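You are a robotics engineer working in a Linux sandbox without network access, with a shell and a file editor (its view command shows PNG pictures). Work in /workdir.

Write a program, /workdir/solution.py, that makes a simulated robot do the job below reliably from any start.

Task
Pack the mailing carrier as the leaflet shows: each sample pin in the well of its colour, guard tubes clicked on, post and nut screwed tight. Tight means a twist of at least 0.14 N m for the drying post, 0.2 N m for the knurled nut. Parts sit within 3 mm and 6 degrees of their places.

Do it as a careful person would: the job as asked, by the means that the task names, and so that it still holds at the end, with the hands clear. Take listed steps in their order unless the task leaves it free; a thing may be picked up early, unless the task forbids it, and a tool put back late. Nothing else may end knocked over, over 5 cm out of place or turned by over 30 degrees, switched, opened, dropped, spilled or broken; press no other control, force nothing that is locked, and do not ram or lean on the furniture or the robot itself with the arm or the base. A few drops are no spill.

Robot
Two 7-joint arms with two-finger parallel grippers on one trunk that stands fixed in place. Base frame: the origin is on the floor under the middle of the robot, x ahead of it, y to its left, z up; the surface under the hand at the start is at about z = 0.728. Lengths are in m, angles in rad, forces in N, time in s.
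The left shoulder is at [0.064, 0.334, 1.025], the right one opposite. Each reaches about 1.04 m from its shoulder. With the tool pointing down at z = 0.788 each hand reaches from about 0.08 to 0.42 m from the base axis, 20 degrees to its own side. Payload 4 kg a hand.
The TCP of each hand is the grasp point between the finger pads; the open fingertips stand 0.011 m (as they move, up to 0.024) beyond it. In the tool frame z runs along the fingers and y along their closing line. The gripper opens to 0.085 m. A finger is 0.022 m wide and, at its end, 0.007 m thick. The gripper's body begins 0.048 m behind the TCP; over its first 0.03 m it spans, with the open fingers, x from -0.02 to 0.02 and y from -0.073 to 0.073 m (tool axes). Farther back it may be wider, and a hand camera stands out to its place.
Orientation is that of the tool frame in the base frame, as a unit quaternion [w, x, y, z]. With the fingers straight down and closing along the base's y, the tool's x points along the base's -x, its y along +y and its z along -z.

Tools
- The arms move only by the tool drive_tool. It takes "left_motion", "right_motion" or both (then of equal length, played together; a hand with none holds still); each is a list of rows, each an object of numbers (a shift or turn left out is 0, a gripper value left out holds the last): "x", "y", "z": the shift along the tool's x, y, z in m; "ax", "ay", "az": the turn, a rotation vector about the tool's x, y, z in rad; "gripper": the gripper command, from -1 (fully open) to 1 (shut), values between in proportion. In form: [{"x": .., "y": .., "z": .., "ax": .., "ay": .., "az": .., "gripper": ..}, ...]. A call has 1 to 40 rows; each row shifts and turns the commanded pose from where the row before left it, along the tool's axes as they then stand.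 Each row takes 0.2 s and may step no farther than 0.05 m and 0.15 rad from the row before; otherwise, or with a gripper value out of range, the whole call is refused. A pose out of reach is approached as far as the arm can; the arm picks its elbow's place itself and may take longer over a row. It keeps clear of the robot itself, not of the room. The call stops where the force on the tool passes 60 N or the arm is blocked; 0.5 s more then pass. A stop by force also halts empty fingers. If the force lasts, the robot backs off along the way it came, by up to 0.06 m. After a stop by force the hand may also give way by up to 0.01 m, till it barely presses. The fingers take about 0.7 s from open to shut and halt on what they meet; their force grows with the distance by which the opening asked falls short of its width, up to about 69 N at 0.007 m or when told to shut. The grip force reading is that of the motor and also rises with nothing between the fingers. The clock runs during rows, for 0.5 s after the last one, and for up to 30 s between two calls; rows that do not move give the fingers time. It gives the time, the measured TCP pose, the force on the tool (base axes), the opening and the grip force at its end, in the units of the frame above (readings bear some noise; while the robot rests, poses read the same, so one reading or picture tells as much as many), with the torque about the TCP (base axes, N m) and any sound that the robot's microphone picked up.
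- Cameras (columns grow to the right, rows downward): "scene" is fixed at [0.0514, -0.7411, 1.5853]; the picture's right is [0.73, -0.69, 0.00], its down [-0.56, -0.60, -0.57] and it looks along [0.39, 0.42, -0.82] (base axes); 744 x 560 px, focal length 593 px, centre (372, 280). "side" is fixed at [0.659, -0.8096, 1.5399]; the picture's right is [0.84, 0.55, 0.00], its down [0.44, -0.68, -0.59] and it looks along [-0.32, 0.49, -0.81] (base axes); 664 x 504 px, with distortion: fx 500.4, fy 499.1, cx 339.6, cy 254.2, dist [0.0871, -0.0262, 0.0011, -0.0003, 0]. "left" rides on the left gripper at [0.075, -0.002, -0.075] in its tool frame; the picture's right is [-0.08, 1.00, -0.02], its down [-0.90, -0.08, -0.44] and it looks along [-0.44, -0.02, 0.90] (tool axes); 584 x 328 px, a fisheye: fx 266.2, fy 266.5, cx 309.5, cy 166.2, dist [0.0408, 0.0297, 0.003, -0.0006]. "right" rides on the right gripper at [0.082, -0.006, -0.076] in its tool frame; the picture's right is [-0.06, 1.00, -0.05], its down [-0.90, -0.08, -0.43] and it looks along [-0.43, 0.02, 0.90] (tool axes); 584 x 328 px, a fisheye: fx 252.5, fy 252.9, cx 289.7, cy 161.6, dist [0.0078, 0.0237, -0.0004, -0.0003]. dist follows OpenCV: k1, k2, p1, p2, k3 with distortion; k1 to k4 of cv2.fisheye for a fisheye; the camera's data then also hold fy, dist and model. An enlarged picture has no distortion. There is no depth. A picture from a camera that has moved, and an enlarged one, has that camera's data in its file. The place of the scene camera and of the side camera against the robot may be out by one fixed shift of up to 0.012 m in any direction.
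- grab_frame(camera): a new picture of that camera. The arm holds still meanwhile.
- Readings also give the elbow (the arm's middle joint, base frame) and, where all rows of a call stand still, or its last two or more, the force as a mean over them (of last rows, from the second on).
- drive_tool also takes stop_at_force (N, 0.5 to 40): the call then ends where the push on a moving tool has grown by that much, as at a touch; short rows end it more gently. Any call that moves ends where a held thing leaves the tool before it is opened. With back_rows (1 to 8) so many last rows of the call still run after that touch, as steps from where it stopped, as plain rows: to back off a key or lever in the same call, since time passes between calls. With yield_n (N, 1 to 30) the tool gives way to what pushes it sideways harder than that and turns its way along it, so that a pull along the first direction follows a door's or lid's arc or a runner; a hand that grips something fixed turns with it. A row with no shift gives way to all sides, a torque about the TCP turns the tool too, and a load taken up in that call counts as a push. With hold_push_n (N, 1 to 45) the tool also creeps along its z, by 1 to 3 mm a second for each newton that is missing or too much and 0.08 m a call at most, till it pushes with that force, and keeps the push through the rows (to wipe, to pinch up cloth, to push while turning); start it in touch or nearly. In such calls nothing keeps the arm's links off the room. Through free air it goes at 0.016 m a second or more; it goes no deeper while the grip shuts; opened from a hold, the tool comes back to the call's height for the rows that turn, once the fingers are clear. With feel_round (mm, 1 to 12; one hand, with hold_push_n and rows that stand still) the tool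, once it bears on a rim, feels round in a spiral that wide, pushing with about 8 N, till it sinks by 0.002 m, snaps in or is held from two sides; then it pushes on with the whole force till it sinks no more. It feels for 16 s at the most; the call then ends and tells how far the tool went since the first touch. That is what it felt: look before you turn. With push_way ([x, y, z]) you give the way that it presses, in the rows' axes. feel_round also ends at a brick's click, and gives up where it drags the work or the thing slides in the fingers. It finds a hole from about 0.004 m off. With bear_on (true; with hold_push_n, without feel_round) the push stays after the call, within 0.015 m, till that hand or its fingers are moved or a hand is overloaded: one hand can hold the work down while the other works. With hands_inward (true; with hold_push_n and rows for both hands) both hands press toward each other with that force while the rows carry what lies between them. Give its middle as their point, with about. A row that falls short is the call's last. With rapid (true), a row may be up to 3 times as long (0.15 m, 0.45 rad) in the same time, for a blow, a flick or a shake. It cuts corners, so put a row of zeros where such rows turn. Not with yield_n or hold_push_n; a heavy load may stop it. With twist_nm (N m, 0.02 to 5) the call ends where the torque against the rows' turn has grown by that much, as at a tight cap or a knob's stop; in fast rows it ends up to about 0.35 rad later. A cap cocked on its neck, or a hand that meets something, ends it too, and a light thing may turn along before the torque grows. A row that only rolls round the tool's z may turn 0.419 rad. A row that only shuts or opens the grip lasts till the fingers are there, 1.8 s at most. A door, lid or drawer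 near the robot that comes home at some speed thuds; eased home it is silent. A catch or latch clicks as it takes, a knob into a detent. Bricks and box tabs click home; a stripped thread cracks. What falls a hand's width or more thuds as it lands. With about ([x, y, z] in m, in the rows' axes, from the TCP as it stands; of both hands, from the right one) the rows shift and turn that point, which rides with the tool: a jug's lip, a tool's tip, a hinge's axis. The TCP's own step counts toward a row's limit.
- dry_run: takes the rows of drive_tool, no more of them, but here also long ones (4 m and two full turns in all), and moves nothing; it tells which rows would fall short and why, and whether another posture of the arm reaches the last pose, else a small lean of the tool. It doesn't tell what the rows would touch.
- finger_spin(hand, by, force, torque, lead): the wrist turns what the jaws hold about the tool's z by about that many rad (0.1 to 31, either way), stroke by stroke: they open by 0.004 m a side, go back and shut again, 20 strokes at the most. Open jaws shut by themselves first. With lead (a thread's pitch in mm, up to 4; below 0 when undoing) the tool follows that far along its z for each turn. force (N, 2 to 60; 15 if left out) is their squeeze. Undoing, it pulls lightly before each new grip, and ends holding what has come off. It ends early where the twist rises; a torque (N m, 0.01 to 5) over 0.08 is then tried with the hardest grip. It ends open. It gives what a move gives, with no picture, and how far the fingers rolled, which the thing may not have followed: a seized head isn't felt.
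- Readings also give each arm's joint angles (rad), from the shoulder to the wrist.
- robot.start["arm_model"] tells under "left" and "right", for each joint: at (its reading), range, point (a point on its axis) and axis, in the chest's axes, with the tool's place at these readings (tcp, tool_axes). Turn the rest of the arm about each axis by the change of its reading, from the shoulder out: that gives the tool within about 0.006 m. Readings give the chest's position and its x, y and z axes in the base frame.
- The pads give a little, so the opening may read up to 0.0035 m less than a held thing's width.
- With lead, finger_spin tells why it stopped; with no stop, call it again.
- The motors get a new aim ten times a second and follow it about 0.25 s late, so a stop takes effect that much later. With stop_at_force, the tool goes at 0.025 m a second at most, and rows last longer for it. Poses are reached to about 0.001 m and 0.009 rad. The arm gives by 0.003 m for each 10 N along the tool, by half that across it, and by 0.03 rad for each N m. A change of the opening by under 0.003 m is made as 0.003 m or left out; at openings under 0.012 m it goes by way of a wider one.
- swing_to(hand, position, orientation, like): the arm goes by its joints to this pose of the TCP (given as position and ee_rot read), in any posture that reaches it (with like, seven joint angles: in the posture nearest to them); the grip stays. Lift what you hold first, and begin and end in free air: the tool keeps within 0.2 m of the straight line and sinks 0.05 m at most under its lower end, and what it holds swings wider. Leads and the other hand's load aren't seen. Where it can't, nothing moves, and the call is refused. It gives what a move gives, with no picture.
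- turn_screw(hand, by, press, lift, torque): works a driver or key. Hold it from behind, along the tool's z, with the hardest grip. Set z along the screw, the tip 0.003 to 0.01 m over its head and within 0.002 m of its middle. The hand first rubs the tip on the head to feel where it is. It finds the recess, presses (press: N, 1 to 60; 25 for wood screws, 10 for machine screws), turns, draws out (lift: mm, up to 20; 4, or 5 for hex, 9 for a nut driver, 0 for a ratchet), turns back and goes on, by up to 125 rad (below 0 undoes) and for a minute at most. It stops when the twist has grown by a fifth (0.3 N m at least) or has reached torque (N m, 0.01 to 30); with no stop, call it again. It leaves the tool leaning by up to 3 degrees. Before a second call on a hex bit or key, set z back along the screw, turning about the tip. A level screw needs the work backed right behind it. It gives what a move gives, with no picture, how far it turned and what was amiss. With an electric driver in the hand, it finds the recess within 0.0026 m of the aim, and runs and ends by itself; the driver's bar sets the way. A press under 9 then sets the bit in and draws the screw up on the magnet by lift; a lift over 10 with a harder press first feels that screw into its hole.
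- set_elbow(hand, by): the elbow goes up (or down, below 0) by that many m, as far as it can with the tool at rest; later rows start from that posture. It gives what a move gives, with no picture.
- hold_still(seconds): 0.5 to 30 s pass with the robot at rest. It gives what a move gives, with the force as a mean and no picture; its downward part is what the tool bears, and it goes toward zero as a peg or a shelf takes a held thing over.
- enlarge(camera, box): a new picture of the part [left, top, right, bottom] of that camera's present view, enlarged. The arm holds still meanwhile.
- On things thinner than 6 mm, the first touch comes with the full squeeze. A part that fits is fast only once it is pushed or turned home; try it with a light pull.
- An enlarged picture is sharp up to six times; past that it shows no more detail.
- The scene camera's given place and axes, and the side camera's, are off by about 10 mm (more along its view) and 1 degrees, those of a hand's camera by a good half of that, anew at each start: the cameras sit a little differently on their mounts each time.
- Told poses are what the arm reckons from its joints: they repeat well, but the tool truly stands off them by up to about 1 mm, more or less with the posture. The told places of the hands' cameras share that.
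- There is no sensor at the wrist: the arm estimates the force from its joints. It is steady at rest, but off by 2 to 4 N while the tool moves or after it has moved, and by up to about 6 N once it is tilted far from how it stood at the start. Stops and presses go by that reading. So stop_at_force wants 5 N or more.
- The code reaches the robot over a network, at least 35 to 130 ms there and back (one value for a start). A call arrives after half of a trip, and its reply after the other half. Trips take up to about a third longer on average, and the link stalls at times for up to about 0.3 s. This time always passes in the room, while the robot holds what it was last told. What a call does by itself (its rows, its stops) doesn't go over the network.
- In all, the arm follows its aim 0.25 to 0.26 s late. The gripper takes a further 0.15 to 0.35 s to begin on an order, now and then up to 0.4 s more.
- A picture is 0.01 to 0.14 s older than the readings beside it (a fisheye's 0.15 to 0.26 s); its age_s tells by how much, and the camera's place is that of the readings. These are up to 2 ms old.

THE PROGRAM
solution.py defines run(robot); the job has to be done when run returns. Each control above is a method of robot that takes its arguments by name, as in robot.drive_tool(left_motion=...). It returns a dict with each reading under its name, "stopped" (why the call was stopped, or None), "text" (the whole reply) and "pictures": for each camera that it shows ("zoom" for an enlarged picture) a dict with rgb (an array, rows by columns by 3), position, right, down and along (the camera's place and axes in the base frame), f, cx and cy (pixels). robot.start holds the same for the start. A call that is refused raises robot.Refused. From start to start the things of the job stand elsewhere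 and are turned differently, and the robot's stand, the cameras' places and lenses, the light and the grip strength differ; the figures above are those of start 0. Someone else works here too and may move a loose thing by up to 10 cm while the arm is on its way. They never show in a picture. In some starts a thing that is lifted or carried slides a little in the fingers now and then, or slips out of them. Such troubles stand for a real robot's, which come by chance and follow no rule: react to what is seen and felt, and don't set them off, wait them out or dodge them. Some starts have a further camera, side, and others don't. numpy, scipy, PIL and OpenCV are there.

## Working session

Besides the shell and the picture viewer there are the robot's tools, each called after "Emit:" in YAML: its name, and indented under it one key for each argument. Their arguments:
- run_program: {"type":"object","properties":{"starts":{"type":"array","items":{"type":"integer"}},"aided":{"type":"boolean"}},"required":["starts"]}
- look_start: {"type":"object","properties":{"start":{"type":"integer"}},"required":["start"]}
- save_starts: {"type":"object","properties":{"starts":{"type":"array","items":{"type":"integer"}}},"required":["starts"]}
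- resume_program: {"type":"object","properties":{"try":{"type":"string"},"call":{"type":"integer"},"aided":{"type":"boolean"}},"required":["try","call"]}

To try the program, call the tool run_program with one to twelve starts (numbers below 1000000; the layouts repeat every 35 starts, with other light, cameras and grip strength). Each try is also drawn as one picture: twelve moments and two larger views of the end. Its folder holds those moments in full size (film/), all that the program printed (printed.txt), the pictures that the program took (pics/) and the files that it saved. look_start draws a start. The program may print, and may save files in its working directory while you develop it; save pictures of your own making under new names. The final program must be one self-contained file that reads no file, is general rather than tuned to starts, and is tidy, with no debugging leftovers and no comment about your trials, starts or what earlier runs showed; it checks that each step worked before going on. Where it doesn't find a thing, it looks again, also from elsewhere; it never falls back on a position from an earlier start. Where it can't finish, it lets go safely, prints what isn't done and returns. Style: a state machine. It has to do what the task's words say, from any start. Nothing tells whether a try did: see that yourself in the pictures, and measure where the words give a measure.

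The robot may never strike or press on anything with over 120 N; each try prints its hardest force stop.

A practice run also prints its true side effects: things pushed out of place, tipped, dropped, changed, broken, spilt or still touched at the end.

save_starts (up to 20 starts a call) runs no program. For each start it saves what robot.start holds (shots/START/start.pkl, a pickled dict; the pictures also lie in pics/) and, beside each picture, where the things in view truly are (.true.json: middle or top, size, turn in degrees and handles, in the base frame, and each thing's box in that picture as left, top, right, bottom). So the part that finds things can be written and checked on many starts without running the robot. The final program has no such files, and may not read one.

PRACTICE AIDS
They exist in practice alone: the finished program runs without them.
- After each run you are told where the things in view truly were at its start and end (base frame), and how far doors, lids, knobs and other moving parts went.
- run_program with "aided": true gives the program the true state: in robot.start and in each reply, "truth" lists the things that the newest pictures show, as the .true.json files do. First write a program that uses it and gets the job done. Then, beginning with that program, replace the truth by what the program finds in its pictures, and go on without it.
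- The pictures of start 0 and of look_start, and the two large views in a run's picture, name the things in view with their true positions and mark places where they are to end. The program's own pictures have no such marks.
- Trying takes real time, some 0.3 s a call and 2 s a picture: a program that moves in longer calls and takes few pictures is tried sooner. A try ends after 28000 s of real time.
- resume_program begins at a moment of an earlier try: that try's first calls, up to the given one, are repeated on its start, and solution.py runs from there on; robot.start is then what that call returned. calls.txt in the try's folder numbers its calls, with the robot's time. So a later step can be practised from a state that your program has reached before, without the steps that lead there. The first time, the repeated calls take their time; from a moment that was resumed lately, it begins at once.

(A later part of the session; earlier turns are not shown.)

Emit:
run_program:
  starts: [207,176,177,178,179,181,182,183,184,200,201,202]

```text
start 207: the program ran to its end; ended at 2558 s after 1203 calls; force stops 0; side effects: none; picture: runs/034_start207/film.png
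truly, at the start (base frame, m): carrier base middle [0.444, -0.326, 0.749], turned -95.0 degrees; red sample pin middle [0.603, -0.144, 0.755], turned 116.0 degrees; yellow sample pin middle [0.259, -0.37, 0.755], turned -25.0 degrees; green sample pin middle [0.352, -0.238, 0.755], turned 24.0 degrees; blue sample pin middle [0.57, -0.429, 0.755], turned -85.0 degrees; orange sample pin middle [0.273, -0.161, 0.755], turned -27.0 degrees; purple sample pin middle [0.344, -0.029, 0.755], turned -140.0 degrees; carrier cover middle [0.502, -0.523, 0.78], turned -79.0 degrees; sealing washer middle [0.602, -0.203, 0.737], turned -104.0 degrees; guard tube middle [0.577, -0.343, 0.744], turned 134.0 degrees; guard tube middle [0.461, -0.627, 0.744], turned 38.0 degrees; guard tube middle [0.306, -0.318, 0.744], turned 81.0 degrees; guard tube middle [0.353, -0.66, 0.744], turned 57.0 degrees; guard tube middle [0.295, -0.508, 0.754], turned 60.0 degrees; guard tube middle [0.388, -0.595, 0.744], turned 87.0 degrees; drying post middle [0.502, -0.156, 0.804], turned -91.0 degrees
truly, at the end (base frame, m): carrier base middle [0.447, -0.327, 0.749], turned -94.0 degrees; red sample pin middle [0.409, -0.301, 0.777], turned 155.0 degrees; yellow sample pin middle [0.406, -0.347, 0.777], turned -45.0 degrees; green sample pin middle [0.443, -0.373, 0.777], turned -63.0 degrees; blue sample pin middle [0.485, -0.353, 0.777], turned -125.0 degrees; orange sample pin middle [0.488, -0.307, 0.777], turned -47.0 degrees; purple sample pin middle [0.45, -0.281, 0.777], turned 160.0 degrees; carrier cover middle [0.502, -0.523, 0.78], turned -79.0 degrees; sealing washer middle [0.602, -0.203, 0.737], turned -104.0 degrees; guard tube middle [0.485, -0.353, 0.791], turned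 118.0 degrees; guard tube middle [0.443, -0.373, 0.791], turned 57.0 degrees; guard tube middle [0.666, -0.13, 0.75], turned 100.0 degrees; guard tube middle [0.488, -0.307, 0.791], turned 88.0 degrees; guard tube middle [0.295, -0.508, 0.754], turned 60.0 degrees; guard tube middle [0.45, -0.281, 0.791], turned 19.0 degrees; drying post middle [0.502, -0.156, 0.804], turned -91.0 degrees
take: [458] the tube has shifted
take: [581] the fingers met something
take: [696] the fingers met something
take: [818] the fingers met something
take: [837] the fingers met something
take: [949] the tube has shifted
take: [967] the fingers met something
take: [990] the tube has shifted
take: [1008] the tube has shifted
take: [1024] the fingers met something
take: [1045] the fingers met something
take: [1064] the fingers met something
take: [1082] the fingers met something
take: [1100] the fingers met something
take: [1121] the fingers met something
take: [1142] the fingers met something
take: [1160] the fingers met something
take: [1181] the fingers met something
take: [1200] the fingers met something
not done: tube, tube, post, cover, washer, nut
sim 2558.2 calls 1203 real 4046 {'drive_tool': 1215, 'hold_still': 206, 'enlarge': 460, 'set_elbow': 36} cpu 1091

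start 176: the program ran to its end; ended at 1919 s after 1230 calls; force stops 0; side effects: none; picture: runs/034_start176/film.png
truly, at the start (base frame, m): carrier base middle [0.604, -0.101, 0.756], turned -65.0 degrees; red sample pin middle [0.338, -0.096, 0.762], turned -59.0 degrees; yellow sample pin middle [0.67, 0.009, 0.762], turned -48.0 degrees; green sample pin middle [0.325, 0.021, 0.762], turned -89.0 degrees; blue sample pin middle [0.464, -0.158, 0.762], turned -134.0 degrees; orange sample pin middle [0.433, -0.195, 0.762], turned -78.0 degrees; purple sample pin middle [0.586, 0.176, 0.762], turned 83.0 degrees; carrier cover middle [0.847, -0.259, 0.788], turned 47.0 degrees; sealing washer middle [0.713, -0.036, 0.743], turned -152.0 degrees; guard tube middle [0.493, -0.287, 0.751], turned 72.0 degrees; guard tube middle [0.565, -0.22, 0.751], turned 4.0 degrees; guard tube middle [0.766, -0.17, 0.751], turned 25.0 degrees; guard tube middle [0.756, -0.36, 0.76], turned -116.0 degrees; guard tube middle [0.602, -0.301, 0.76], turned 116.0 degrees; guard tube middle [0.615, -0.405, 0.751], turned 110.0 degrees; drying post middle [0.506, 0.079, 0.812], turned 92.0 degrees
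truly, at the end (base frame, m): carrier base middle [0.606, -0.101, 0.756], turned -65.0 degrees; red sample pin middle [0.559, -0.097, 0.784], turned -160.0 degrees; yellow sample pin middle [0.579, -0.14, 0.784], turned -48.0 degrees; green sample pin middle [0.626, -0.144, 0.784], turned 171.0 degrees; blue sample pin middle [0.653, -0.105, 0.784], turned -134.0 degrees; orange sample pin middle [0.633, -0.062, 0.784], turned 1.0 degrees; purple sample pin middle [0.586, -0.058, 0.784], turned 82.0 degrees; carrier cover middle [0.606, -0.102, 0.803], turned 66.0 degrees; sealing washer middle [0.606, -0.101, 0.857], turned -173.0 degrees; guard tube middle [0.586, -0.058, 0.799], turned -169.0 degrees; guard tube middle [0.653, -0.105, 0.799], turned -176.0 degrees; guard tube middle [0.633, -0.062, 0.799], turned -78.0 degrees; guard tube middle [0.559, -0.097, 0.799], turned 87.0 degrees; guard tube middle [0.626, -0.144, 0.799], turned 176.0 degrees; guard tube middle [0.579, -0.14, 0.799], turned -162.0 degrees; drying post middle [0.606, -0.101, 0.817], turned -141.0 degrees
the post is tightened to 0.20 N m or more
the nut is tightened to 0.35 N m or more
the carrier is packed
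sim 1918.8 calls 1230 real 3654 {'drive_tool': 1898, 'set_elbow': 23, 'hold_still': 337, 'enlarge': 430} cpu 336

start 177: the program ran to its end; ended at 2359 s after 1359 calls; force stops 0; side effects: none; picture: runs/034_start177/film.png
truly, at the start (base frame, m): carrier base middle [0.657, -0.017, 0.752], turned 35.0 degrees; red sample pin middle [0.787, 0.003, 0.758], turned -139.0 degrees; yellow sample pin middle [0.538, -0.064, 0.758], turned -103.0 degrees; green sample pin middle [0.573, 0.258, 0.758], turned 47.0 degrees; blue sample pin middle [0.355, -0.042, 0.758], turned -59.0 degrees; orange sample pin middle [0.343, 0.037, 0.758], turned -130.0 degrees; purple sample pin middle [0.49, -0.209, 0.758], turned 69.0 degrees; carrier cover middle [0.781, -0.12, 0.782], turned -137.0 degrees; sealing washer middle [0.692, 0.133, 0.74], turned 38.0 degrees; guard tube middle [0.59, -0.218, 0.747], turned 100.0 degrees; guard tube middle [0.474, -0.138, 0.747], turned 27.0 degrees; guard tube middle [0.533, -0.268, 0.747], turned 32.0 degrees; guard tube middle [0.67, -0.168, 0.747], turned -48.0 degrees; guard tube middle [0.46, -0.047, 0.747], turned 81.0 degrees; guard tube middle [0.671, -0.223, 0.757], turned -2.0 degrees; drying post middle [0.561, 0.126, 0.804], turned 130.0 degrees
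truly, at the end (base frame, m): carrier base middle [0.66, -0.015, 0.752], turned 31.0 degrees; red sample pin middle [0.66, -0.059, 0.779], turned -103.0 degrees; yellow sample pin middle [0.698, -0.037, 0.779], turned -147.0 degrees; green sample pin middle [0.698, 0.008, 0.779], turned 22.0 degrees; blue sample pin middle [0.659, 0.029, 0.779], turned 17.0 degrees; orange sample pin middle [0.621, 0.007, 0.779], turned -155.0 degrees; purple sample pin middle [0.622, -0.037, 0.779], turned 59.0 degrees; carrier cover middle [0.66, -0.015, 0.797], turned -118.0 degrees; sealing washer middle [0.66, -0.015, 0.847], turned 56.0 degrees; guard tube middle [0.698, -0.037, 0.793], turned 138.0 degrees; guard tube middle [0.698, 0.008, 0.793], turned 115.0 degrees; guard tube middle [0.66, -0.059, 0.793], turned -132.0 degrees; guard tube middle [0.621, 0.007, 0.793], turned -87.0 degrees; guard tube middle [0.622, -0.037, 0.793], turned -164.0 degrees; guard tube middle [0.659, 0.029, 0.793], turned -162.0 degrees; drying post middle [0.66, -0.015, 0.809], turned -94.0 degrees
carry: [186] stopped in row 8 (right hand): the held thing left the tool; the commanded pose is now the measured one
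carry: [391] stopped in row 11 (left hand): the held thing left the tool; the commanded pose is now the measured one
carry: [625] stopped in row 24 (right hand): the held thing left the tool; the commanded pose is now the measured one
the post is tightened to 0.30 N m or more
the nut is tightened to 0.34 N m or more
the carrier is packed
sim 2358.7 calls 1359 real 4338 {'drive_tool': 2061, 'hold_still': 375, 'enlarge': 428, 'set_elbow': 18} cpu 566

start 178: the program ran to its end; ended at 2001 s after 1205 calls; force stops 0; side effects: none; picture: runs/034_start178/film.png
truly, at the start (base frame, m): carrier base middle [0.595, 0.075, 0.74], turned -52.0 degrees; red sample pin middle [0.608, 0.242, 0.746], turned -144.0 degrees; yellow sample pin middle [0.393, 0.247, 0.746], turned -71.0 degrees; green sample pin middle [0.313, 0.078, 0.746], turned 130.0 degrees; blue sample pin middle [0.413, -0.013, 0.746], turned 123.0 degrees; orange sample pin middle [0.483, -0.096, 0.746], turned 54.0 degrees; purple sample pin middle [0.634, 0.187, 0.746], turned -37.0 degrees; carrier cover middle [0.765, -0.039, 0.772], turned -60.0 degrees; sealing washer middle [0.508, -0.056, 0.727], turned 143.0 degrees; guard tube middle [0.859, -0.109, 0.734], turned 87.0 degrees; guard tube middle [0.504, -0.02, 0.734], turned -82.0 degrees; guard tube middle [0.7, -0.174, 0.739], turned 39.0 degrees; guard tube middle [0.748, 0.071, 0.734], turned 1.0 degrees; guard tube middle [0.468, 0.034, 0.734], turned -26.0 degrees; guard tube middle [0.7, 0.141, 0.734], turned 140.0 degrees; drying post middle [0.519, 0.218, 0.796], turned 0.0 degrees
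truly, at the end (base frame, m): carrier base middle [0.6, 0.079, 0.74], turned -58.0 degrees; red sample pin middle [0.552, 0.078, 0.768], turned 91.0 degrees; yellow sample pin middle [0.577, 0.037, 0.768], turned -76.0 degrees; green sample pin middle [0.625, 0.038, 0.768], turned 124.0 degrees; blue sample pin middle [0.648, 0.081, 0.768], turned 178.0 degrees; orange sample pin middle [0.622, 0.121, 0.768], turned 148.0 degrees; purple sample pin middle [0.574, 0.12, 0.768], turned 17.0 degrees; carrier cover middle [0.6, 0.08, 0.788], turned -62.0 degrees; sealing washer middle [0.6, 0.08, 0.842], turned 164.0 degrees; guard tube middle [0.552, 0.078, 0.783], turned 34.0 degrees; guard tube middle [0.648, 0.081, 0.783], turned -48.0 degrees; guard tube middle [0.577, 0.037, 0.783], turned -119.0 degrees; guard tube middle [0.574, 0.12, 0.783], turned -45.0 degrees; guard tube middle [0.625, 0.038, 0.783], turned -53.0 degrees; guard tube middle [0.622, 0.121, 0.783], turned 73.0 degrees; drying post middle [0.6, 0.079, 0.801], turned 170.0 degrees
the post is tightened to 0.24 N m or more
the nut is tightened to 0.39 N m or more
the carrier is packed
sim 2000.7 calls 1205 real 3561 {'drive_tool': 1686, 'hold_still': 282, 'enlarge': 345, 'set_elbow': 29} cpu 435

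start 179: the program ran to its end; ended at 1911 s after 1267 calls; force stops 0; side effects: none; picture: runs/034_start179/film.png
truly, at the start (base frame, m): carrier base middle [0.563, -0.004, 0.75], turned -53.0 degrees; red sample pin middle [0.459, 0.224, 0.756], turned 89.0 degrees; yellow sample pin middle [0.528, -0.15, 0.756], turned 145.0 degrees; green sample pin middle [0.685, 0.076, 0.756], turned -18.0 degrees; blue sample pin middle [0.298, 0.001, 0.756], turned -92.0 degrees; orange sample pin middle [0.47, -0.098, 0.756], turned 46.0 degrees; purple sample pin middle [0.588, 0.199, 0.756], turned -159.0 degrees; carrier cover middle [0.836, -0.184, 0.781], turned -169.0 degrees; sealing washer middle [0.372, -0.016, 0.738], turned -38.0 degrees; guard tube middle [0.754, -0.04, 0.745], turned -151.0 degrees; guard tube middle [0.65, -0.187, 0.756], turned 48.0 degrees; guard tube middle [0.752, -0.292, 0.756], turned 174.0 degrees; guard tube middle [0.396, -0.142, 0.745], turned -162.0 degrees; guard tube middle [0.559, -0.199, 0.745], turned 20.0 degrees; guard tube middle [0.624, -0.369, 0.745], turned -68.0 degrees; drying post middle [0.531, 0.143, 0.804], turned -120.0 degrees
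truly, at the end (base frame, m): carrier base middle [0.565, -0.002, 0.75], turned -59.0 degrees; red sample pin middle [0.52, -0.003, 0.777], turned 23.0 degrees; yellow sample pin middle [0.544, -0.041, 0.777], turned -160.0 degrees; green sample pin middle [0.589, -0.04, 0.777], turned -23.0 degrees; blue sample pin middle [0.611, -0.001, 0.777], turned -117.0 degrees; orange sample pin middle [0.587, 0.038, 0.777], turned 61.0 degrees; purple sample pin middle [0.542, 0.037, 0.777], turned 156.0 degrees; carrier cover middle [0.566, -0.002, 0.796], turned -150.0 degrees; sealing washer middle [0.566, -0.002, 0.847], turned -58.0 degrees; guard tube middle [0.589, -0.04, 0.792], turned -17.0 degrees; guard tube middle [0.52, -0.003, 0.792], turned 3.0 degrees; guard tube middle [0.544, -0.041, 0.792], turned -72.0 degrees; guard tube middle [0.587, 0.038, 0.792], turned 133.0 degrees; guard tube middle [0.611, -0.001, 0.792], turned -86.0 degrees; guard tube middle [0.542, 0.037, 0.792], turned -114.0 degrees; drying post middle [0.565, -0.002, 0.809], turned 91.0 degrees
carry: [806] stopped in row 4 (left hand): the held thing left the tool; the commanded pose is now the measured one
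the post is tightened to 0.37 N m or more
the nut is tightened to 0.38 N m or more
the carrier is packed
sim 1910.8 calls 1267 real 3327 {'drive_tool': 1572, 'hold_still': 281, 'enlarge': 418, 'set_elbow': 15} cpu 371

start 181: the program ran to its end; ended at 2244 s after 1367 calls; force stops 0; side effects: none; picture: runs/034_start181/film.png
truly, at the start (base frame, m): carrier base middle [0.664, 0.049, 0.754], turned -30.0 degrees; red sample pin middle [0.551, -0.084, 0.76], turned 104.0 degrees; yellow sample pin middle [0.434, 0.002, 0.76], turned 24.0 degrees; green sample pin middle [0.538, 0.011, 0.76], turned -98.0 degrees; blue sample pin middle [0.755, 0.16, 0.76], turned -178.0 degrees; orange sample pin middle [0.564, 0.325, 0.76], turned 20.0 degrees; purple sample pin middle [0.687, 0.201, 0.76], turned 14.0 degrees; carrier cover middle [0.904, -0.094, 0.785], turned 0.0 degrees; sealing washer middle [0.366, 0.143, 0.742], turned -8.0 degrees; guard tube middle [0.489, -0.016, 0.749], turned -58.0 degrees; guard tube middle [0.722, -0.29, 0.749], turned -169.0 degrees; guard tube middle [0.602, -0.046, 0.749], turned 179.0 degrees; guard tube middle [0.632, -0.206, 0.749], turned 66.0 degrees; guard tube middle [0.856, 0.044, 0.749], turned 60.0 degrees; guard tube middle [0.747, -0.343, 0.749], turned 47.0 degrees; drying post middle [0.536, 0.237, 0.808], turned 25.0 degrees
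truly, at the end (base frame, m): carrier base middle [0.689, 0.047, 0.754], turned -62.0 degrees; red sample pin middle [0.643, 0.048, 0.781], turned -30.0 degrees; yellow sample pin middle [0.664, 0.008, 0.781], turned -49.0 degrees; green sample pin middle [0.71, 0.007, 0.781], turned -110.0 degrees; blue sample pin middle [0.734, 0.045, 0.781], turned 90.0 degrees; orange sample pin middle [0.713, 0.086, 0.781], turned -51.0 degrees; purple sample pin middle [0.667, 0.087, 0.781], turned -58.0 degrees; carrier cover middle [0.689, 0.046, 0.8], turned 16.0 degrees; sealing washer middle [0.689, 0.046, 0.852], turned -94.0 degrees; guard tube middle [0.734, 0.045, 0.796], turned -170.0 degrees; guard tube middle [0.713, 0.086, 0.796], turned -101.0 degrees; guard tube middle [0.71, 0.007, 0.796], turned -74.0 degrees; guard tube middle [0.664, 0.008, 0.796], turned -127.0 degrees; guard tube middle [0.667, 0.087, 0.796], turned -95.0 degrees; guard tube middle [0.643, 0.048, 0.796], turned -158.0 degrees; drying post middle [0.689, 0.047, 0.813], turned 136.0 degrees
the post is tightened to 0.27 N m or more
the nut is tightened to 0.31 N m or more
the carrier is packed
sim 2243.5 calls 1367 real 4550 {'drive_tool': 2433, 'hold_still': 413, 'enlarge': 515, 'set_elbow': 10} cpu 464

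start 182: the program ran to its end; ended at 1983 s after 1192 calls; force stops 0; side effects: none; picture: runs/034_start182/film.png
truly, at the start (base frame, m): carrier base middle [0.615, 0.014, 0.741], turned -26.0 degrees; red sample pin middle [0.738, 0.034, 0.747], turned 9.0 degrees; yellow sample pin middle [0.37, -0.021, 0.747], turned -6.0 degrees; green sample pin middle [0.513, -0.074, 0.747], turned 55.0 degrees; blue sample pin middle [0.33, 0.121, 0.747], turned 16.0 degrees; orange sample pin middle [0.43, 0.216, 0.747], turned 167.0 degrees; purple sample pin middle [0.546, -0.232, 0.747], turned 76.0 degrees; carrier cover middle [0.788, -0.101, 0.771], turned -27.0 degrees; sealing washer middle [0.277, 0.074, 0.728], turned -42.0 degrees; guard tube middle [0.498, -0.007, 0.735], turned -6.0 degrees; guard tube middle [0.619, -0.162, 0.746], turned 91.0 degrees; guard tube middle [0.509, -0.181, 0.735], turned 87.0 degrees; guard tube middle [0.652, -0.364, 0.735], turned -111.0 degrees; guard tube middle [0.578, -0.112, 0.735], turned -133.0 degrees; guard tube middle [0.443, -0.142, 0.735], turned 135.0 degrees; drying post middle [0.573, 0.185, 0.793], turned 63.0 degrees
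truly, at the end (base frame, m): carrier base middle [0.618, 0.012, 0.741], turned -35.0 degrees; red sample pin middle [0.578, -0.008, 0.767], turned -1.0 degrees; yellow sample pin middle [0.614, -0.033, 0.767], turned 25.0 degrees; green sample pin middle [0.655, -0.014, 0.767], turned 87.0 degrees; blue sample pin middle [0.659, 0.031, 0.767], turned -54.0 degrees; orange sample pin middle [0.622, 0.056, 0.767], turned 79.0 degrees; purple sample pin middle [0.581, 0.037, 0.767], turned 86.0 degrees; carrier cover middle [0.619, 0.011, 0.785], turned -28.0 degrees; sealing washer middle [0.619, 0.011, 0.836], turned -64.0 degrees; guard tube middle [0.655, -0.014, 0.781], turned -134.0 degrees; guard tube middle [0.659, 0.031, 0.781], turned -59.0 degrees; guard tube middle [0.614, -0.033, 0.781], turned -82.0 degrees; guard tube middle [0.578, -0.008, 0.781], turned -119.0 degrees; guard tube middle [0.581, 0.037, 0.781], turned -74.0 degrees; guard tube middle [0.622, 0.056, 0.781], turned -133.0 degrees; drying post middle [0.618, 0.012, 0.798], turned 97.0 degrees
the post is tightened to 0.34 N m or more
the nut is tightened to 0.38 N m or more
the carrier is packed
sim 1982.5 calls 1192 real 3597 {'drive_tool': 1779, 'set_elbow': 16, 'hold_still': 323, 'enlarge': 402} cpu 392

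start 183: the program ran to its end; ended at 2072 s after 1229 calls; force stops 0; side effects: none; picture: runs/034_start183/film.png
truly, at the start (base frame, m): carrier base middle [0.66, -0.087, 0.754], turned -42.0 degrees; red sample pin middle [0.745, -0.171, 0.76], turned 41.0 degrees; yellow sample pin middle [0.43, -0.217, 0.76], turned -86.0 degrees; green sample pin middle [0.628, 0.022, 0.76], turned 28.0 degrees; blue sample pin middle [0.709, -0.203, 0.76], turned -93.0 degrees; orange sample pin middle [0.548, -0.182, 0.76], turned -121.0 degrees; purple sample pin middle [0.56, -0.39, 0.76], turned 32.0 degrees; carrier cover middle [0.797, -0.294, 0.785], turned 140.0 degrees; sealing washer middle [0.598, -0.186, 0.742], turned -92.0 degrees; guard tube middle [0.786, -0.138, 0.749], turned 26.0 degrees; guard tube middle [0.601, -0.456, 0.749], turned 75.0 degrees; guard tube middle [0.589, -0.222, 0.749], turned -130.0 degrees; guard tube middle [0.493, -0.163, 0.749], turned -128.0 degrees; guard tube middle [0.671, -0.501, 0.749], turned -29.0 degrees; guard tube middle [0.686, -0.258, 0.749], turned -10.0 degrees; drying post middle [0.5, -0.011, 0.808], turned -16.0 degrees
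truly, at the end (base frame, m): carrier base middle [0.673, -0.083, 0.754], turned -54.0 degrees; red sample pin middle [0.628, -0.088, 0.781], turned -32.0 degrees; yellow sample pin middle [0.655, -0.124, 0.781], turned -58.0 degrees; green sample pin middle [0.699, -0.12, 0.781], turned -45.0 degrees; blue sample pin middle [0.718, -0.078, 0.781], turned 27.0 degrees; orange sample pin middle [0.691, -0.041, 0.781], turned -173.0 degrees; purple sample pin middle [0.646, -0.046, 0.781], turned 39.0 degrees; carrier cover middle [0.673, -0.083, 0.8], turned 159.0 degrees; sealing washer middle [0.673, -0.083, 0.851], turned -54.0 degrees; guard tube middle [0.628, -0.088, 0.795], turned 27.0 degrees; guard tube middle [0.691, -0.041, 0.795], turned 3.0 degrees; guard tube middle [0.718, -0.078, 0.795], turned 98.0 degrees; guard tube middle [0.699, -0.12, 0.795], turned 119.0 degrees; guard tube middle [0.655, -0.124, 0.795], turned 55.0 degrees; guard tube middle [0.646, -0.046, 0.795], turned 40.0 degrees; drying post middle [0.673, -0.083, 0.813], turned -109.0 degrees
take: [446] the tube has shifted
the post is tightened to 0.34 N m or more
the nut is tightened to 0.47 N m or more
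the carrier is packed
sim 2072.0 calls 1229 real 3974 {'drive_tool': 1835, 'hold_still': 306, 'enlarge': 391, 'set_elbow': 15} cpu 531

start 184: the program ran to its end; ended at 2128 s after 1267 calls; force stops 0; side effects: none; picture: runs/034_start184/film.png
truly, at the start (base frame, m): carrier base middle [0.634, 0.207, 0.742], turned 58.0 degrees; red sample pin middle [0.38, 0.098, 0.749], turned -19.0 degrees; yellow sample pin middle [0.751, 0.15, 0.749], turned 114.0 degrees; green sample pin middle [0.315, 0.16, 0.749], turned 90.0 degrees; blue sample pin middle [0.346, 0.318, 0.749], turned 60.0 degrees; orange sample pin middle [0.57, 0.398, 0.749], turned 140.0 degrees; purple sample pin middle [0.535, 0.137, 0.749], turned 154.0 degrees; carrier cover middle [0.804, 0.017, 0.775], turned 39.0 degrees; sealing washer middle [0.422, 0.065, 0.729], turned 67.0 degrees; guard tube middle [0.52, 0.037, 0.737], turned 61.0 degrees; guard tube middle [0.506, 0.186, 0.737], turned -89.0 degrees; guard tube middle [0.588, -0.015, 0.746], turned 3.0 degrees; guard tube middle [0.691, 0.109, 0.737], turned 85.0 degrees; guard tube middle [0.761, -0.268, 0.737], turned -35.0 degrees; guard tube middle [0.616, -0.201, 0.737], turned 12.0 degrees; drying post middle [0.492, 0.313, 0.799], turned 80.0 degrees
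truly, at the end (base frame, m): carrier base middle [0.637, 0.206, 0.742], turned 56.0 degrees; red sample pin middle [0.658, 0.163, 0.771], turned 79.0 degrees; yellow sample pin middle [0.685, 0.203, 0.771], turned 132.0 degrees; green sample pin middle [0.664, 0.246, 0.771], turned 28.0 degrees; blue sample pin middle [0.617, 0.249, 0.771], turned 158.0 degrees; orange sample pin middle [0.59, 0.21, 0.771], turned 58.0 degrees; purple sample pin middle [0.611, 0.167, 0.771], turned 172.0 degrees; carrier cover middle [0.638, 0.207, 0.79], turned 59.0 degrees; sealing washer middle [0.638, 0.206, 0.844], turned 88.0 degrees; guard tube middle [0.685, 0.203, 0.786], turned -101.0 degrees; guard tube middle [0.611, 0.167, 0.786], turned -68.0 degrees; guard tube middle [0.658, 0.163, 0.786], turned -141.0 degrees; guard tube middle [0.617, 0.249, 0.786], turned 121.0 degrees; guard tube middle [0.59, 0.21, 0.786], turned -104.0 degrees; guard tube middle [0.664, 0.246, 0.786], turned -129.0 degrees; drying post middle [0.637, 0.206, 0.804], turned -66.0 degrees
approach: [230] the pin is not where it was
take: [448] the tube has shifted
the post is tightened to 0.21 N m or more
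the nut is tightened to 0.44 N m or more
the carrier is packed
sim 2127.5 calls 1267 real 3736 {'drive_tool': 1782, 'hold_still': 308, 'enlarge': 395, 'set_elbow': 27} cpu 452

start 200: the program ran to its end; ended at 2120 s after 1256 calls; force stops 0; side effects: none; picture: runs/034_start200/film.png
truly, at the start (base frame, m): carrier base middle [0.516, -0.098, 0.756], turned 95.0 degrees; red sample pin middle [0.654, 0.006, 0.762], turned -143.0 degrees; yellow sample pin middle [0.601, 0.197, 0.762], turned -40.0 degrees; green sample pin middle [0.405, -0.115, 0.762], turned 12.0 degrees; blue sample pin middle [0.401, -0.056, 0.762], turned 152.0 degrees; orange sample pin middle [0.335, -0.058, 0.762], turned 97.0 degrees; purple sample pin middle [0.343, -0.106, 0.762], turned 149.0 degrees; carrier cover middle [0.562, -0.314, 0.787], turned -167.0 degrees; sealing washer middle [0.46, 0.202, 0.744], turned 58.0 degrees; guard tube middle [0.354, -0.004, 0.751], turned 114.0 degrees; guard tube middle [0.412, -0.202, 0.761], turned -87.0 degrees; guard tube middle [0.347, -0.229, 0.761], turned -98.0 degrees; guard tube middle [0.648, -0.101, 0.751], turned 175.0 degrees; guard tube middle [0.304, -0.362, 0.751], turned 138.0 degrees; guard tube middle [0.272, -0.183, 0.751], turned 164.0 degrees; drying post middle [0.569, 0.112, 0.811], turned 103.0 degrees
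truly, at the end (base frame, m): carrier base middle [0.519, -0.104, 0.756], turned 86.0 degrees; red sample pin middle [0.557, -0.13, 0.784], turned -111.0 degrees; yellow sample pin middle [0.56, -0.083, 0.784], turned -169.0 degrees; green sample pin middle [0.522, -0.058, 0.784], turned -18.0 degrees; blue sample pin middle [0.48, -0.078, 0.784], turned -157.0 degrees; orange sample pin middle [0.477, -0.124, 0.784], turned -32.0 degrees; purple sample pin middle [0.516, -0.15, 0.784], turned 80.0 degrees; carrier cover middle [0.519, -0.104, 0.803], turned -150.0 degrees; sealing washer middle [0.518, -0.104, 0.855], turned -1.0 degrees; guard tube middle [0.56, -0.083, 0.798], turned 85.0 degrees; guard tube middle [0.557, -0.13, 0.798], turned 105.0 degrees; guard tube middle [0.516, -0.15, 0.798], turned 172.0 degrees; guard tube middle [0.477, -0.124, 0.798], turned 134.0 degrees; guard tube middle [0.48, -0.078, 0.798], turned 126.0 degrees; guard tube middle [0.522, -0.058, 0.798], turned 96.0 degrees; drying post middle [0.519, -0.104, 0.816], turned -41.0 degrees
take: [766] the tube has shifted
the post is tightened to 0.18 N m or more
the nut is tightened to 0.37 N m or more
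the carrier is packed
sim 2120.4 calls 1256 real 3786 {'drive_tool': 1612, 'set_elbow': 24, 'hold_still': 301, 'enlarge': 470} cpu 519

start 201: the program ran to its end; ended at 1919 s after 1200 calls; force stops 0; side effects: none; picture: runs/034_start201/film.png
truly, at the start (base frame, m): carrier base middle [0.644, 0.057, 0.754], turned -39.0 degrees; red sample pin middle [0.737, 0.132, 0.761], turned 89.0 degrees; yellow sample pin middle [0.323, 0.144, 0.761], turned 163.0 degrees; green sample pin middle [0.514, 0.002, 0.761], turned -165.0 degrees; blue sample pin middle [0.499, 0.068, 0.761], turned 61.0 degrees; orange sample pin middle [0.415, 0.274, 0.761], turned 88.0 degrees; purple sample pin middle [0.377, 0.074, 0.761], turned -73.0 degrees; carrier cover middle [0.778, -0.049, 0.786], turned -126.0 degrees; sealing washer middle [0.465, -0.051, 0.742], turned 161.0 degrees; guard tube middle [0.624, -0.051, 0.749], turned 53.0 degrees; guard tube middle [0.563, -0.047, 0.749], turned -147.0 degrees; guard tube middle [0.749, -0.234, 0.759], turned 95.0 degrees; guard tube middle [0.64, -0.265, 0.749], turned 168.0 degrees; guard tube middle [0.671, -0.191, 0.759], turned 11.0 degrees; guard tube middle [0.596, -0.179, 0.759], turned 80.0 degrees; drying post middle [0.579, 0.239, 0.81], turned -93.0 degrees
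truly, at the end (base frame, m): carrier base middle [0.646, 0.058, 0.754], turned -41.0 degrees; red sample pin middle [0.602, 0.042, 0.782], turned 49.0 degrees; yellow sample pin middle [0.637, 0.011, 0.782], turned 82.0 degrees; green sample pin middle [0.681, 0.027, 0.782], turned -146.0 degrees; blue sample pin middle [0.69, 0.073, 0.782], turned 0.0 degrees; orange sample pin middle [0.655, 0.104, 0.782], turned 127.0 degrees; purple sample pin middle [0.61, 0.089, 0.782], turned -134.0 degrees; carrier cover middle [0.646, 0.058, 0.802], turned -126.0 degrees; sealing washer middle [0.646, 0.058, 0.855], turned -59.0 degrees; guard tube middle [0.61, 0.089, 0.797], turned 47.0 degrees; guard tube middle [0.69, 0.073, 0.797], turned 151.0 degrees; guard tube middle [0.655, 0.104, 0.797], turned -83.0 degrees; guard tube middle [0.637, 0.011, 0.797], turned -95.0 degrees; guard tube middle [0.602, 0.042, 0.797], turned -60.0 degrees; guard tube middle [0.681, 0.027, 0.797], turned 91.0 degrees; drying post middle [0.646, 0.058, 0.815], turned 50.0 degrees
the post is tightened to 0.35 N m or more
carry: [932] stopped in row 4 (left hand): the held thing left the tool; the commanded pose is now the measured one
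carry: [950] stopped in row 3 (left hand): the held thing left the tool; the commanded pose is now the measured one
take: [968] the washer is not between the fingers
carry: [986] stopped in row 4 (left hand): the held thing left the tool; the commanded pose is now the measured one
the nut is tightened to 0.40 N m or more
the carrier is packed
sim 1918.6 calls 1200 real 3454 {'drive_tool': 1631, 'hold_still': 291, 'enlarge': 367, 'set_elbow': 16} cpu 401

start 202: the program ran to its end; ended at 1875 s after 1172 calls; force stops 0; side effects: none; picture: runs/034_start202/film.png
truly, at the start (base frame, m): carrier base middle [0.554, 0.013, 0.744], turned 88.0 degrees; red sample pin middle [0.427, -0.034, 0.751], turned 62.0 degrees; yellow sample pin middle [0.628, 0.285, 0.751], turned -171.0 degrees; green sample pin middle [0.377, 0.107, 0.751], turned -166.0 degrees; blue sample pin middle [0.385, 0.156, 0.751], turned 59.0 degrees; orange sample pin middle [0.669, 0.108, 0.751], turned 161.0 degrees; purple sample pin middle [0.496, 0.29, 0.751], turned 100.0 degrees; carrier cover middle [0.65, -0.219, 0.776], turned -150.0 degrees; sealing washer middle [0.681, -0.039, 0.732], turned 166.0 degrees; guard tube middle [0.532, -0.284, 0.749], turned -43.0 degrees; guard tube middle [0.423, -0.289, 0.739], turned 106.0 degrees; guard tube middle [0.503, -0.22, 0.749], turned -77.0 degrees; guard tube middle [0.42, 0.038, 0.739], turned -107.0 degrees; guard tube middle [0.448, -0.117, 0.749], turned 25.0 degrees; guard tube middle [0.668, 0.008, 0.739], turned -29.0 degrees; drying post middle [0.673, 0.198, 0.799], turned -102.0 degrees
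truly, at the end (base frame, m): carrier base middle [0.556, 0.012, 0.744], turned 87.0 degrees; red sample pin middle [0.595, -0.013, 0.772], turned -38.0 degrees; yellow sample pin middle [0.598, 0.033, 0.772], turned 28.0 degrees; green sample pin middle [0.559, 0.058, 0.772], turned -107.0 degrees; blue sample pin middle [0.518, 0.037, 0.772], turned -42.0 degrees; orange sample pin middle [0.515, -0.009, 0.772], turned -180.0 degrees; purple sample pin middle [0.554, -0.034, 0.772], turned 99.0 degrees; carrier cover middle [0.556, 0.012, 0.791], turned -131.0 degrees; sealing washer middle [0.556, 0.012, 0.843], turned -178.0 degrees; guard tube middle [0.515, -0.009, 0.786], turned -162.0 degrees; guard tube middle [0.554, -0.034, 0.786], turned -33.0 degrees; guard tube middle [0.559, 0.058, 0.786], turned -175.0 degrees; guard tube middle [0.598, 0.033, 0.786], turned -169.0 degrees; guard tube middle [0.595, -0.013, 0.786], turned 153.0 degrees; guard tube middle [0.518, 0.037, 0.786], turned -130.0 degrees; drying post middle [0.556, 0.012, 0.804], turned 84.0 degrees
approach: [539] the tube is not where it was
the post is tightened to 0.30 N m or more
the nut is tightened to 0.37 N m or more
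the carrier is packed
sim 1874.7 calls 1172 real 3466 {'drive_tool': 1647, 'hold_still': 300, 'enlarge': 354, 'set_elbow': 15} cpu 396
```

```bash
cd /workdir; grep -B1 "SETBACK" runs/034_start207/spy.txt | grep -v "^--" | sed -E 's/ F \[.*q (\[[^]]*\])/ q \1/; s/drive_tool //; s/left hand out of reach, approached as far as the arm can//' | cut -c1-250
```

```text
   # fit take pic 165 sup 0.2 shown 1.0 moved [-0.25 -0.28 -0.59] deg 0.0
   # SETBACK the tube has shifted
581 1172.7 take l {'left_motion': 8, 'stop_at_force': 7} p [0.2809, -0.4968, 0.811] q [1.4, 1.3, -0.0, 0.4, 0.5, 1.0, 1.7] [': row 1 (row 1: the arm would meet the other arm; short by 0.004 m and 0.0 rad)']
   # SETBACK the fingers met something
696 1452.9 take l {'left_motion': 8, 'stop_at_force': 7} p [0.2804, -0.4969, 0.8125] q [1.4, 1.3, -0.3, 0.4, 0.8, 1.0, 1.6] [': row 1 (row 1: the arm would meet the other arm; short by 0.005 m and 0.0 rad)']
   # SETBACK the fingers met something
818 1731.5 take l {'left_motion': 9, 'stop_at_force': 7} p [0.2796, -0.4933, 0.82] q [1.6, 1.2, 0.7, 0.8, -0.5, 0.7, 2.0] [': row 1 (row 1: the arm would meet the other arm; short by 0.005 m and 0.0 rad)']
   # SETBACK the fingers met something
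837 1774.9 take l {'left_motion': 11, 'stop_at_force': 7} p [0.2803, -0.4926, 0.8294] q [1.5, 1.2, 0.2, 0.8, 0.2, 0.7, 1.7] [': row 1 (row 1: the arm would meet the other arm; short by 0.005 m and 0.0 rad)']
   # SETBACK the fingers met something
   # fit take pic 317 sup 0.66 shown 1.0 moved [ 3.09 -2.47 -2.26] deg 2.42
   # SETBACK the tube has shifted
967 2026.2 take l {'left_motion': 13, 'stop_at_force': 7} p [0.2805, -0.4928, 0.8284] q [1.7, 1.3, 0.8, 0.8, -0.6, 0.7, 2.1] [': row 3 (row 3: the arm would meet the other arm; short by 0.005 m and 0.0 rad)']
   # SETBACK the fingers met something
   # fit take pic 328 sup 0.31 shown 1.0 moved [-1.05  0.24  0.9 ] deg 0.93
   # SETBACK the tube has shifted
   # fit take pic 333 sup 0.46 shown 1.0 moved [1.22 0.43 0.93] deg 0.27
   # SETBACK the tube has shifted
1024 2147.9 take l {'left_motion': 13, 'stop_at_force': 7} p [0.2798, -0.4929, 0.8391] q [1.4, 1.2, 0.1, 0.7, 0.4, 0.7, 1.6] [': row 1 (row 1: the arm would meet the other arm; short by 0.004 m and 0.0 rad)']
   # SETBACK the fingers met something
1045 2197.4 take l {'left_motion': 12, 'stop_at_force': 7} p [0.2802, -0.4928, 0.8265] q [1.7, 1.3, 0.8, 0.8, -0.6, 0.7, 2.1] [': row 3 (row 3: the arm would meet the other arm; short by 0.005 m and 0.0 rad)']
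   # SETBACK the fingers met something
1064 2237.2 take l {'left_motion': 13, 'stop_at_force': 7} p [0.2801, -0.4927, 0.8394] q [1.4, 1.2, 0.1, 0.7, 0.4, 0.7, 1.6] [': row 1 (row 1: the arm would meet the other arm; short by 0.004 m and 0.0 rad)']
   # SETBACK the fingers met something
1082 2272.6 take l {'left_motion': 13, 'stop_at_force': 7} p [0.2799, -0.4931, 0.8376] q [1.4, 1.2, -0.0, 0.7, 0.5, 0.7, 1.6] [': row 1 (row 1: the arm would meet the other arm; short by 0.005 m and 0.0 rad)']
   # SETBACK the fingers met something
1100 2307.9 take l {'left_motion': 13, 'stop_at_force': 7} p [0.2803, -0.4923, 0.8383] q [1.4, 1.2, -0.1, 0.7, 0.6, 0.7, 1.5] [': row 1 (row 1: the arm would meet the other arm; short by 0.005 m and 0.0 rad)']
   # SETBACK the fingers met something
1121 2362.8 take l {'left_motion': 13, 'stop_at_force': 7} p [0.2808, -0.4928, 0.838] q [1.4, 1.2, -0.1, 0.7, 0.6, 0.7, 1.5] [': row 1 (row 1: the arm would meet the other arm; short by 0.004 m and 0.0 rad)']
   # SETBACK the fingers met something
1142 2416.3 take l {'left_motion': 13, 'stop_at_force': 7} p [0.2807, -0.4934, 0.8382] q [1.4, 1.2, -0.1, 0.7, 0.6, 0.7, 1.5] [': row 1 (row 1: the arm would meet the other arm; short by 0.005 m and 0.0 rad)']
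   # SETBACK the fingers met something
1160 2451.2 take l {'left_motion': 13, 'stop_at_force': 7} p [0.2803, -0.4937, 0.8395] q [1.4, 1.2, -0.2, 0.7, 0.7, 0.7, 1.5] [': row 1 (row 1: the arm would meet the other arm; short by 0.004 m and 0.0 rad)']
   # SETBACK the fingers met something
1181 2506.9 take l {'left_motion': 11, 'stop_at_force': 7} p [0.2815, -0.4927, 0.8271] q [1.7, 1.3, 0.9, 0.8, -0.7, 0.7, 2.1] [': row 1 (row 1: the arm would meet the other arm; short by 0.005 m and 0.0 rad)']
   # SETBACK the fingers met something
1200 2547.9 take l {'left_motion': 13, 'stop_at_force': 7} p [0.2799, -0.4932, 0.8374] q [1.6, 1.2, 0.5, 0.7, -0.1, 0.7, 1.9] [': row 1 (row 1: the arm would meet the other arm; short by 0.004 m and 0.0 rad)']
   # SETBACK the fingers met something
```

```bash
cd /workdir && grep -E "# plan|SETBACK|STATE approach|inserted" runs/034_start207/spy.txt | awk '/STATE approach/{f=1;next} f&&/# plan/{print;f=0;next} /SETBACK|inserted/{print}' | sed -E 's/ +/ /g' | cut -c1-150; ls runs/034_start207 | grep state_ | sed 's/state_//;s/.pkl//' | sort -n | tr '\n' ' '
```

```text
 # plan pin 4 [ 353. -240. 755.] [0. 0. 1.] right tilt -10 w 35 cost 1.4 2.2 to [0.443, -0.374, 0.79] cpu 0.31
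 # inserted pin [0.38 0.07 0.49]
 # plan pin 5 [ 570. -430. 755.] [ 0. -0. 1.] right tilt 0 w 35 cost 0.6 1.5 to [0.482, -0.353, 0.788] cpu 0.36
 # inserted pin [-0.09 -0.02 0.23]
 # plan pin 3 [ 259. -370. 755.] [0. 0. 1.] right tilt -20 w 35 cost 2.1 2.9 to [0.409, -0.351, 0.791] cpu 0.09
 # inserted pin [-0.31 0.45 0.05]
 # plan pin 0 [ 273. -162. 755.] [-0. 0. 1.] right tilt -20 w 35 cost 2.0 2.8 to [0.492, -0.303, 0.79] cpu 0.18
 # inserted pin [-0.33 -0.17 0.17]
 # plan pin 2 [ 604. -145. 755.] [-0. 0. 1.] right tilt 0 w 35 cost 0.8 2.0 to [0.408, -0.301, 0.789] cpu 0.56
 # inserted pin [-0.33 -0.51 -0.24]
 # plan pin 1 [344. -30. 755.] [-0. 0. 1.] right tilt 0 w 35 cost 0.8 1.8 to [0.449, -0.281, 0.789] cpu 0.36
 # inserted pin [-0.29 -0.31 -0.44]
 # plan tube None [ 353. -661. 744.] [ 0.84 -0.54 0. ] right tilt -35 w 35 cost 2.6 15.6 to [0.598, -0.13, 0.763] cpu 0.16
 # plan tube None [ 603. -146. 751.] [ 0. -0. 1.] right tilt 0 w 35 cost 0.8 1.3 to [0.487, -0.307, 0.812] cpu 0.42
 # inserted tube [ 0.85 -0.09 0.91]
 # plan tube None [ 306. -318. 745.] [0.15 0.99 0. ] left tilt -29 w 35 cost 5.0 16.9 to [0.593, -0.126, 0.765] cpu 0.14
 # plan tube None [ 604. -147. 751.] [ 0. -0. 1.] right tilt 0 w 35 cost 0.8 1.4 to [0.484, -0.353, 0.812] cpu 0.44
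 # SETBACK the tube has shifted
 # plan tube None [ 294. -507. 754.] [-0.96 0.27 0.01] left tilt -29 w 35 cost 5.2 17.5 to [0.592, -0.127, 0.765] cpu 0.18
 # SETBACK the fingers met something
 # plan tube None [ 578. -343. 745.] [-0.7 0.72 0. ] right tilt -29 w 35 cost 5.7 19.2 to [0.595, -0.125, 0.765] cpu 0.39
 # plan tube None [344. -28. 744.] [ 0.81 -0.59 0. ] left tilt -35 w 35 cost 3.1 15.7 to [0.579, -0.328, 0.765] cpu 0.12
 # plan tube None [ 578. -345. 750.] [0. 0. 1.] right tilt 0 w 35 cost 0.6 1.2 to [0.484, -0.353, 0.812] cpu 0.46
 # inserted tube [ 0.23 -0.32 1.06]
 # plan tube None [ 294. -507. 755.] [-0.96 0.27 0.01] left tilt -29 w 35 cost 5.2 18.2 to [0.581, -0.322, 0.766] cpu 0.14
 # SETBACK the fingers met something
 # plan tube None [ 388. -596. 744.] [0.05 1. 0. ] right tilt 0 w 46 cost 1.1 30.4 to [0.344, -0.03, 0.761] cpu 2.6
 # plan tube None [340. -28. 744.] [-0.89 -0.46 0. ] left tilt -35 w 35 cost 3.0 16.5 to [0.57, -0.415, 0.763] cpu 0.17
 # plan tube None [ 569. -432. 751.] [-0. 0. 1.] right tilt 0 w 35 cost 0.6 1.2 to [0.45, -0.282, 0.812] cpu 0.36
 # inserted tube [ 0.47 -0.29 0.84]
 # plan tube None [ 294. -508. 754.] [-0.96 0.27 0.01] left tilt -27 w 35 cost 6.0 21.1 to [0.374, -0.577, 0.767] cpu 0.12
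 # SETBACK the fingers met something
 # plan tube None [ 294. -507. 754.] [-0.96 0.27 0. ] left tilt -27 w 35 cost 10.0 24.8 to [0.373, -0.577, 0.767] cpu 0.11
 # SETBACK the fingers met something
 # plan tube None [ 461. -628. 744.] [ 0.79 0.61 -0. ] right tilt -22 w 35 cost 1.6 29.0 to [0.343, -0.027, 0.76] cpu 2.23
 # plan tube None [345. -30. 744.] [ 0.31 -0.95 0. ] left tilt -29 w 35 cost 2.2 16.3 to [0.57, -0.415, 0.761] cpu 0.1
 # plan tube None [ 569. -432. 751.] [-0. 0. 1.] right tilt 0 w 35 cost 0.6 1.2 to [0.442, -0.374, 0.812] cpu 0.32
 # inserted tube [0.92 0.26 1.27]
 # plan tube None [ 294. -507. 755.] [-0.96 0.27 0. ] left tilt -27 w 35 cost 6.0 21.4 to [0.373, -0.577, 0.767] cpu 0.11
 # SETBACK the tube has shifted
 # plan tube None [ 295. -507. 754.] [-0.96 0.26 0. ] left tilt -27 w 35 cost 10.0 24.9 to [0.373, -0.577, 0.767] cpu 0.11
 # SETBACK the fingers met something
 # plan tube None [ 293. -509. 742.] [-0.96 0.27 -0. ] left tilt -27 w 35 cost 6.5 21.3 to [0.373, -0.577, 0.767] cpu 0.09
 # SETBACK the tube has shifted
 # plan tube None [ 293. -508. 748.] [-0.96 0.27 -0. ] left tilt -27 w 35 cost 18.2 33.0 to [0.373, -0.577, 0.767] cpu 0.09
 # SETBACK the tube has shifted
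 # plan tube None [ 294. -507. 755.] [-0.96 0.27 0. ] left tilt -27 w 35 cost 18.0 32.8 to [0.373, -0.577, 0.767] cpu 0.11
 # SETBACK the fingers met something
 # plan tube None [ 295. -507. 754.] [-0.96 0.26 -0. ] left tilt -27 w 35 cost 22.0 36.9 to [0.373, -0.577, 0.767] cpu 0.09
 # SETBACK the fingers met something
 # plan tube None [ 294. -507. 754.] [-0.96 0.27 0. ] left tilt -27 w 35 cost 26.0 41.3 to [0.373, -0.577, 0.767] cpu 0.12
 # SETBACK the fingers met something
 # plan tube None [ 294. -507. 755.] [-0.96 0.27 0. ] left tilt -27 w 35 cost 30.0 45.3 to [0.373, -0.577, 0.767] cpu 0.12
 # SETBACK the fingers met something
 # plan tube None [ 294. -507. 755.] [-0.96 0.27 0. ] left tilt -27 w 35 cost 34.0 48.9 to [0.373, -0.577, 0.767] cpu 0.11
 # SETBACK the fingers met something
 # plan tube None [ 295. -507. 754.] [-0.96 0.27 0. ] left tilt -27 w 35 cost 38.0 52.8 to [0.373, -0.577, 0.767] cpu 0.11
 # SETBACK the fingers met something
 # plan tube None [ 295. -507. 755.] [-0.96 0.27 0. ] left tilt -27 w 35 cost 42.0 56.9 to [0.373, -0.577, 0.767] cpu 0.11
 # SETBACK the fingers met something
 # plan tube None [ 294. -507. 755.] [-0.96 0.27 0. ] left tilt -27 w 35 cost 46.0 60.8 to [0.373, -0.577, 0.767] cpu 0.11
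 # SETBACK the fingers met something
 # plan tube None [ 295. -507. 755.] [-0.96 0.26 0. ] left tilt -27 w 35 cost 50.0 64.9 to [0.373, -0.577, 0.767] cpu 0.11
 # SETBACK the fingers met something
 # plan tube None [ 294. -507. 754.] [-0.96 0.27 0.01] left tilt -27 w 35 cost 54.0 69.0 to [0.374, -0.577, 0.767] cpu 0.12
 # SETBACK the fingers met something
150 163 183 196 216 229 250 263 296 309 330 343 367 387 400 431 450 458 573 581 590 613 632 646 687 696 717 740 761 776 810 818 829 837 847 872 893 908 942 949 959 967 981 990 1001 1008 1016 1024 1037 1045 1056 1064 1074 1082 1092 1100 1113 1121 1134 1142 1152 1160 1173 1181 1192 1200 
```

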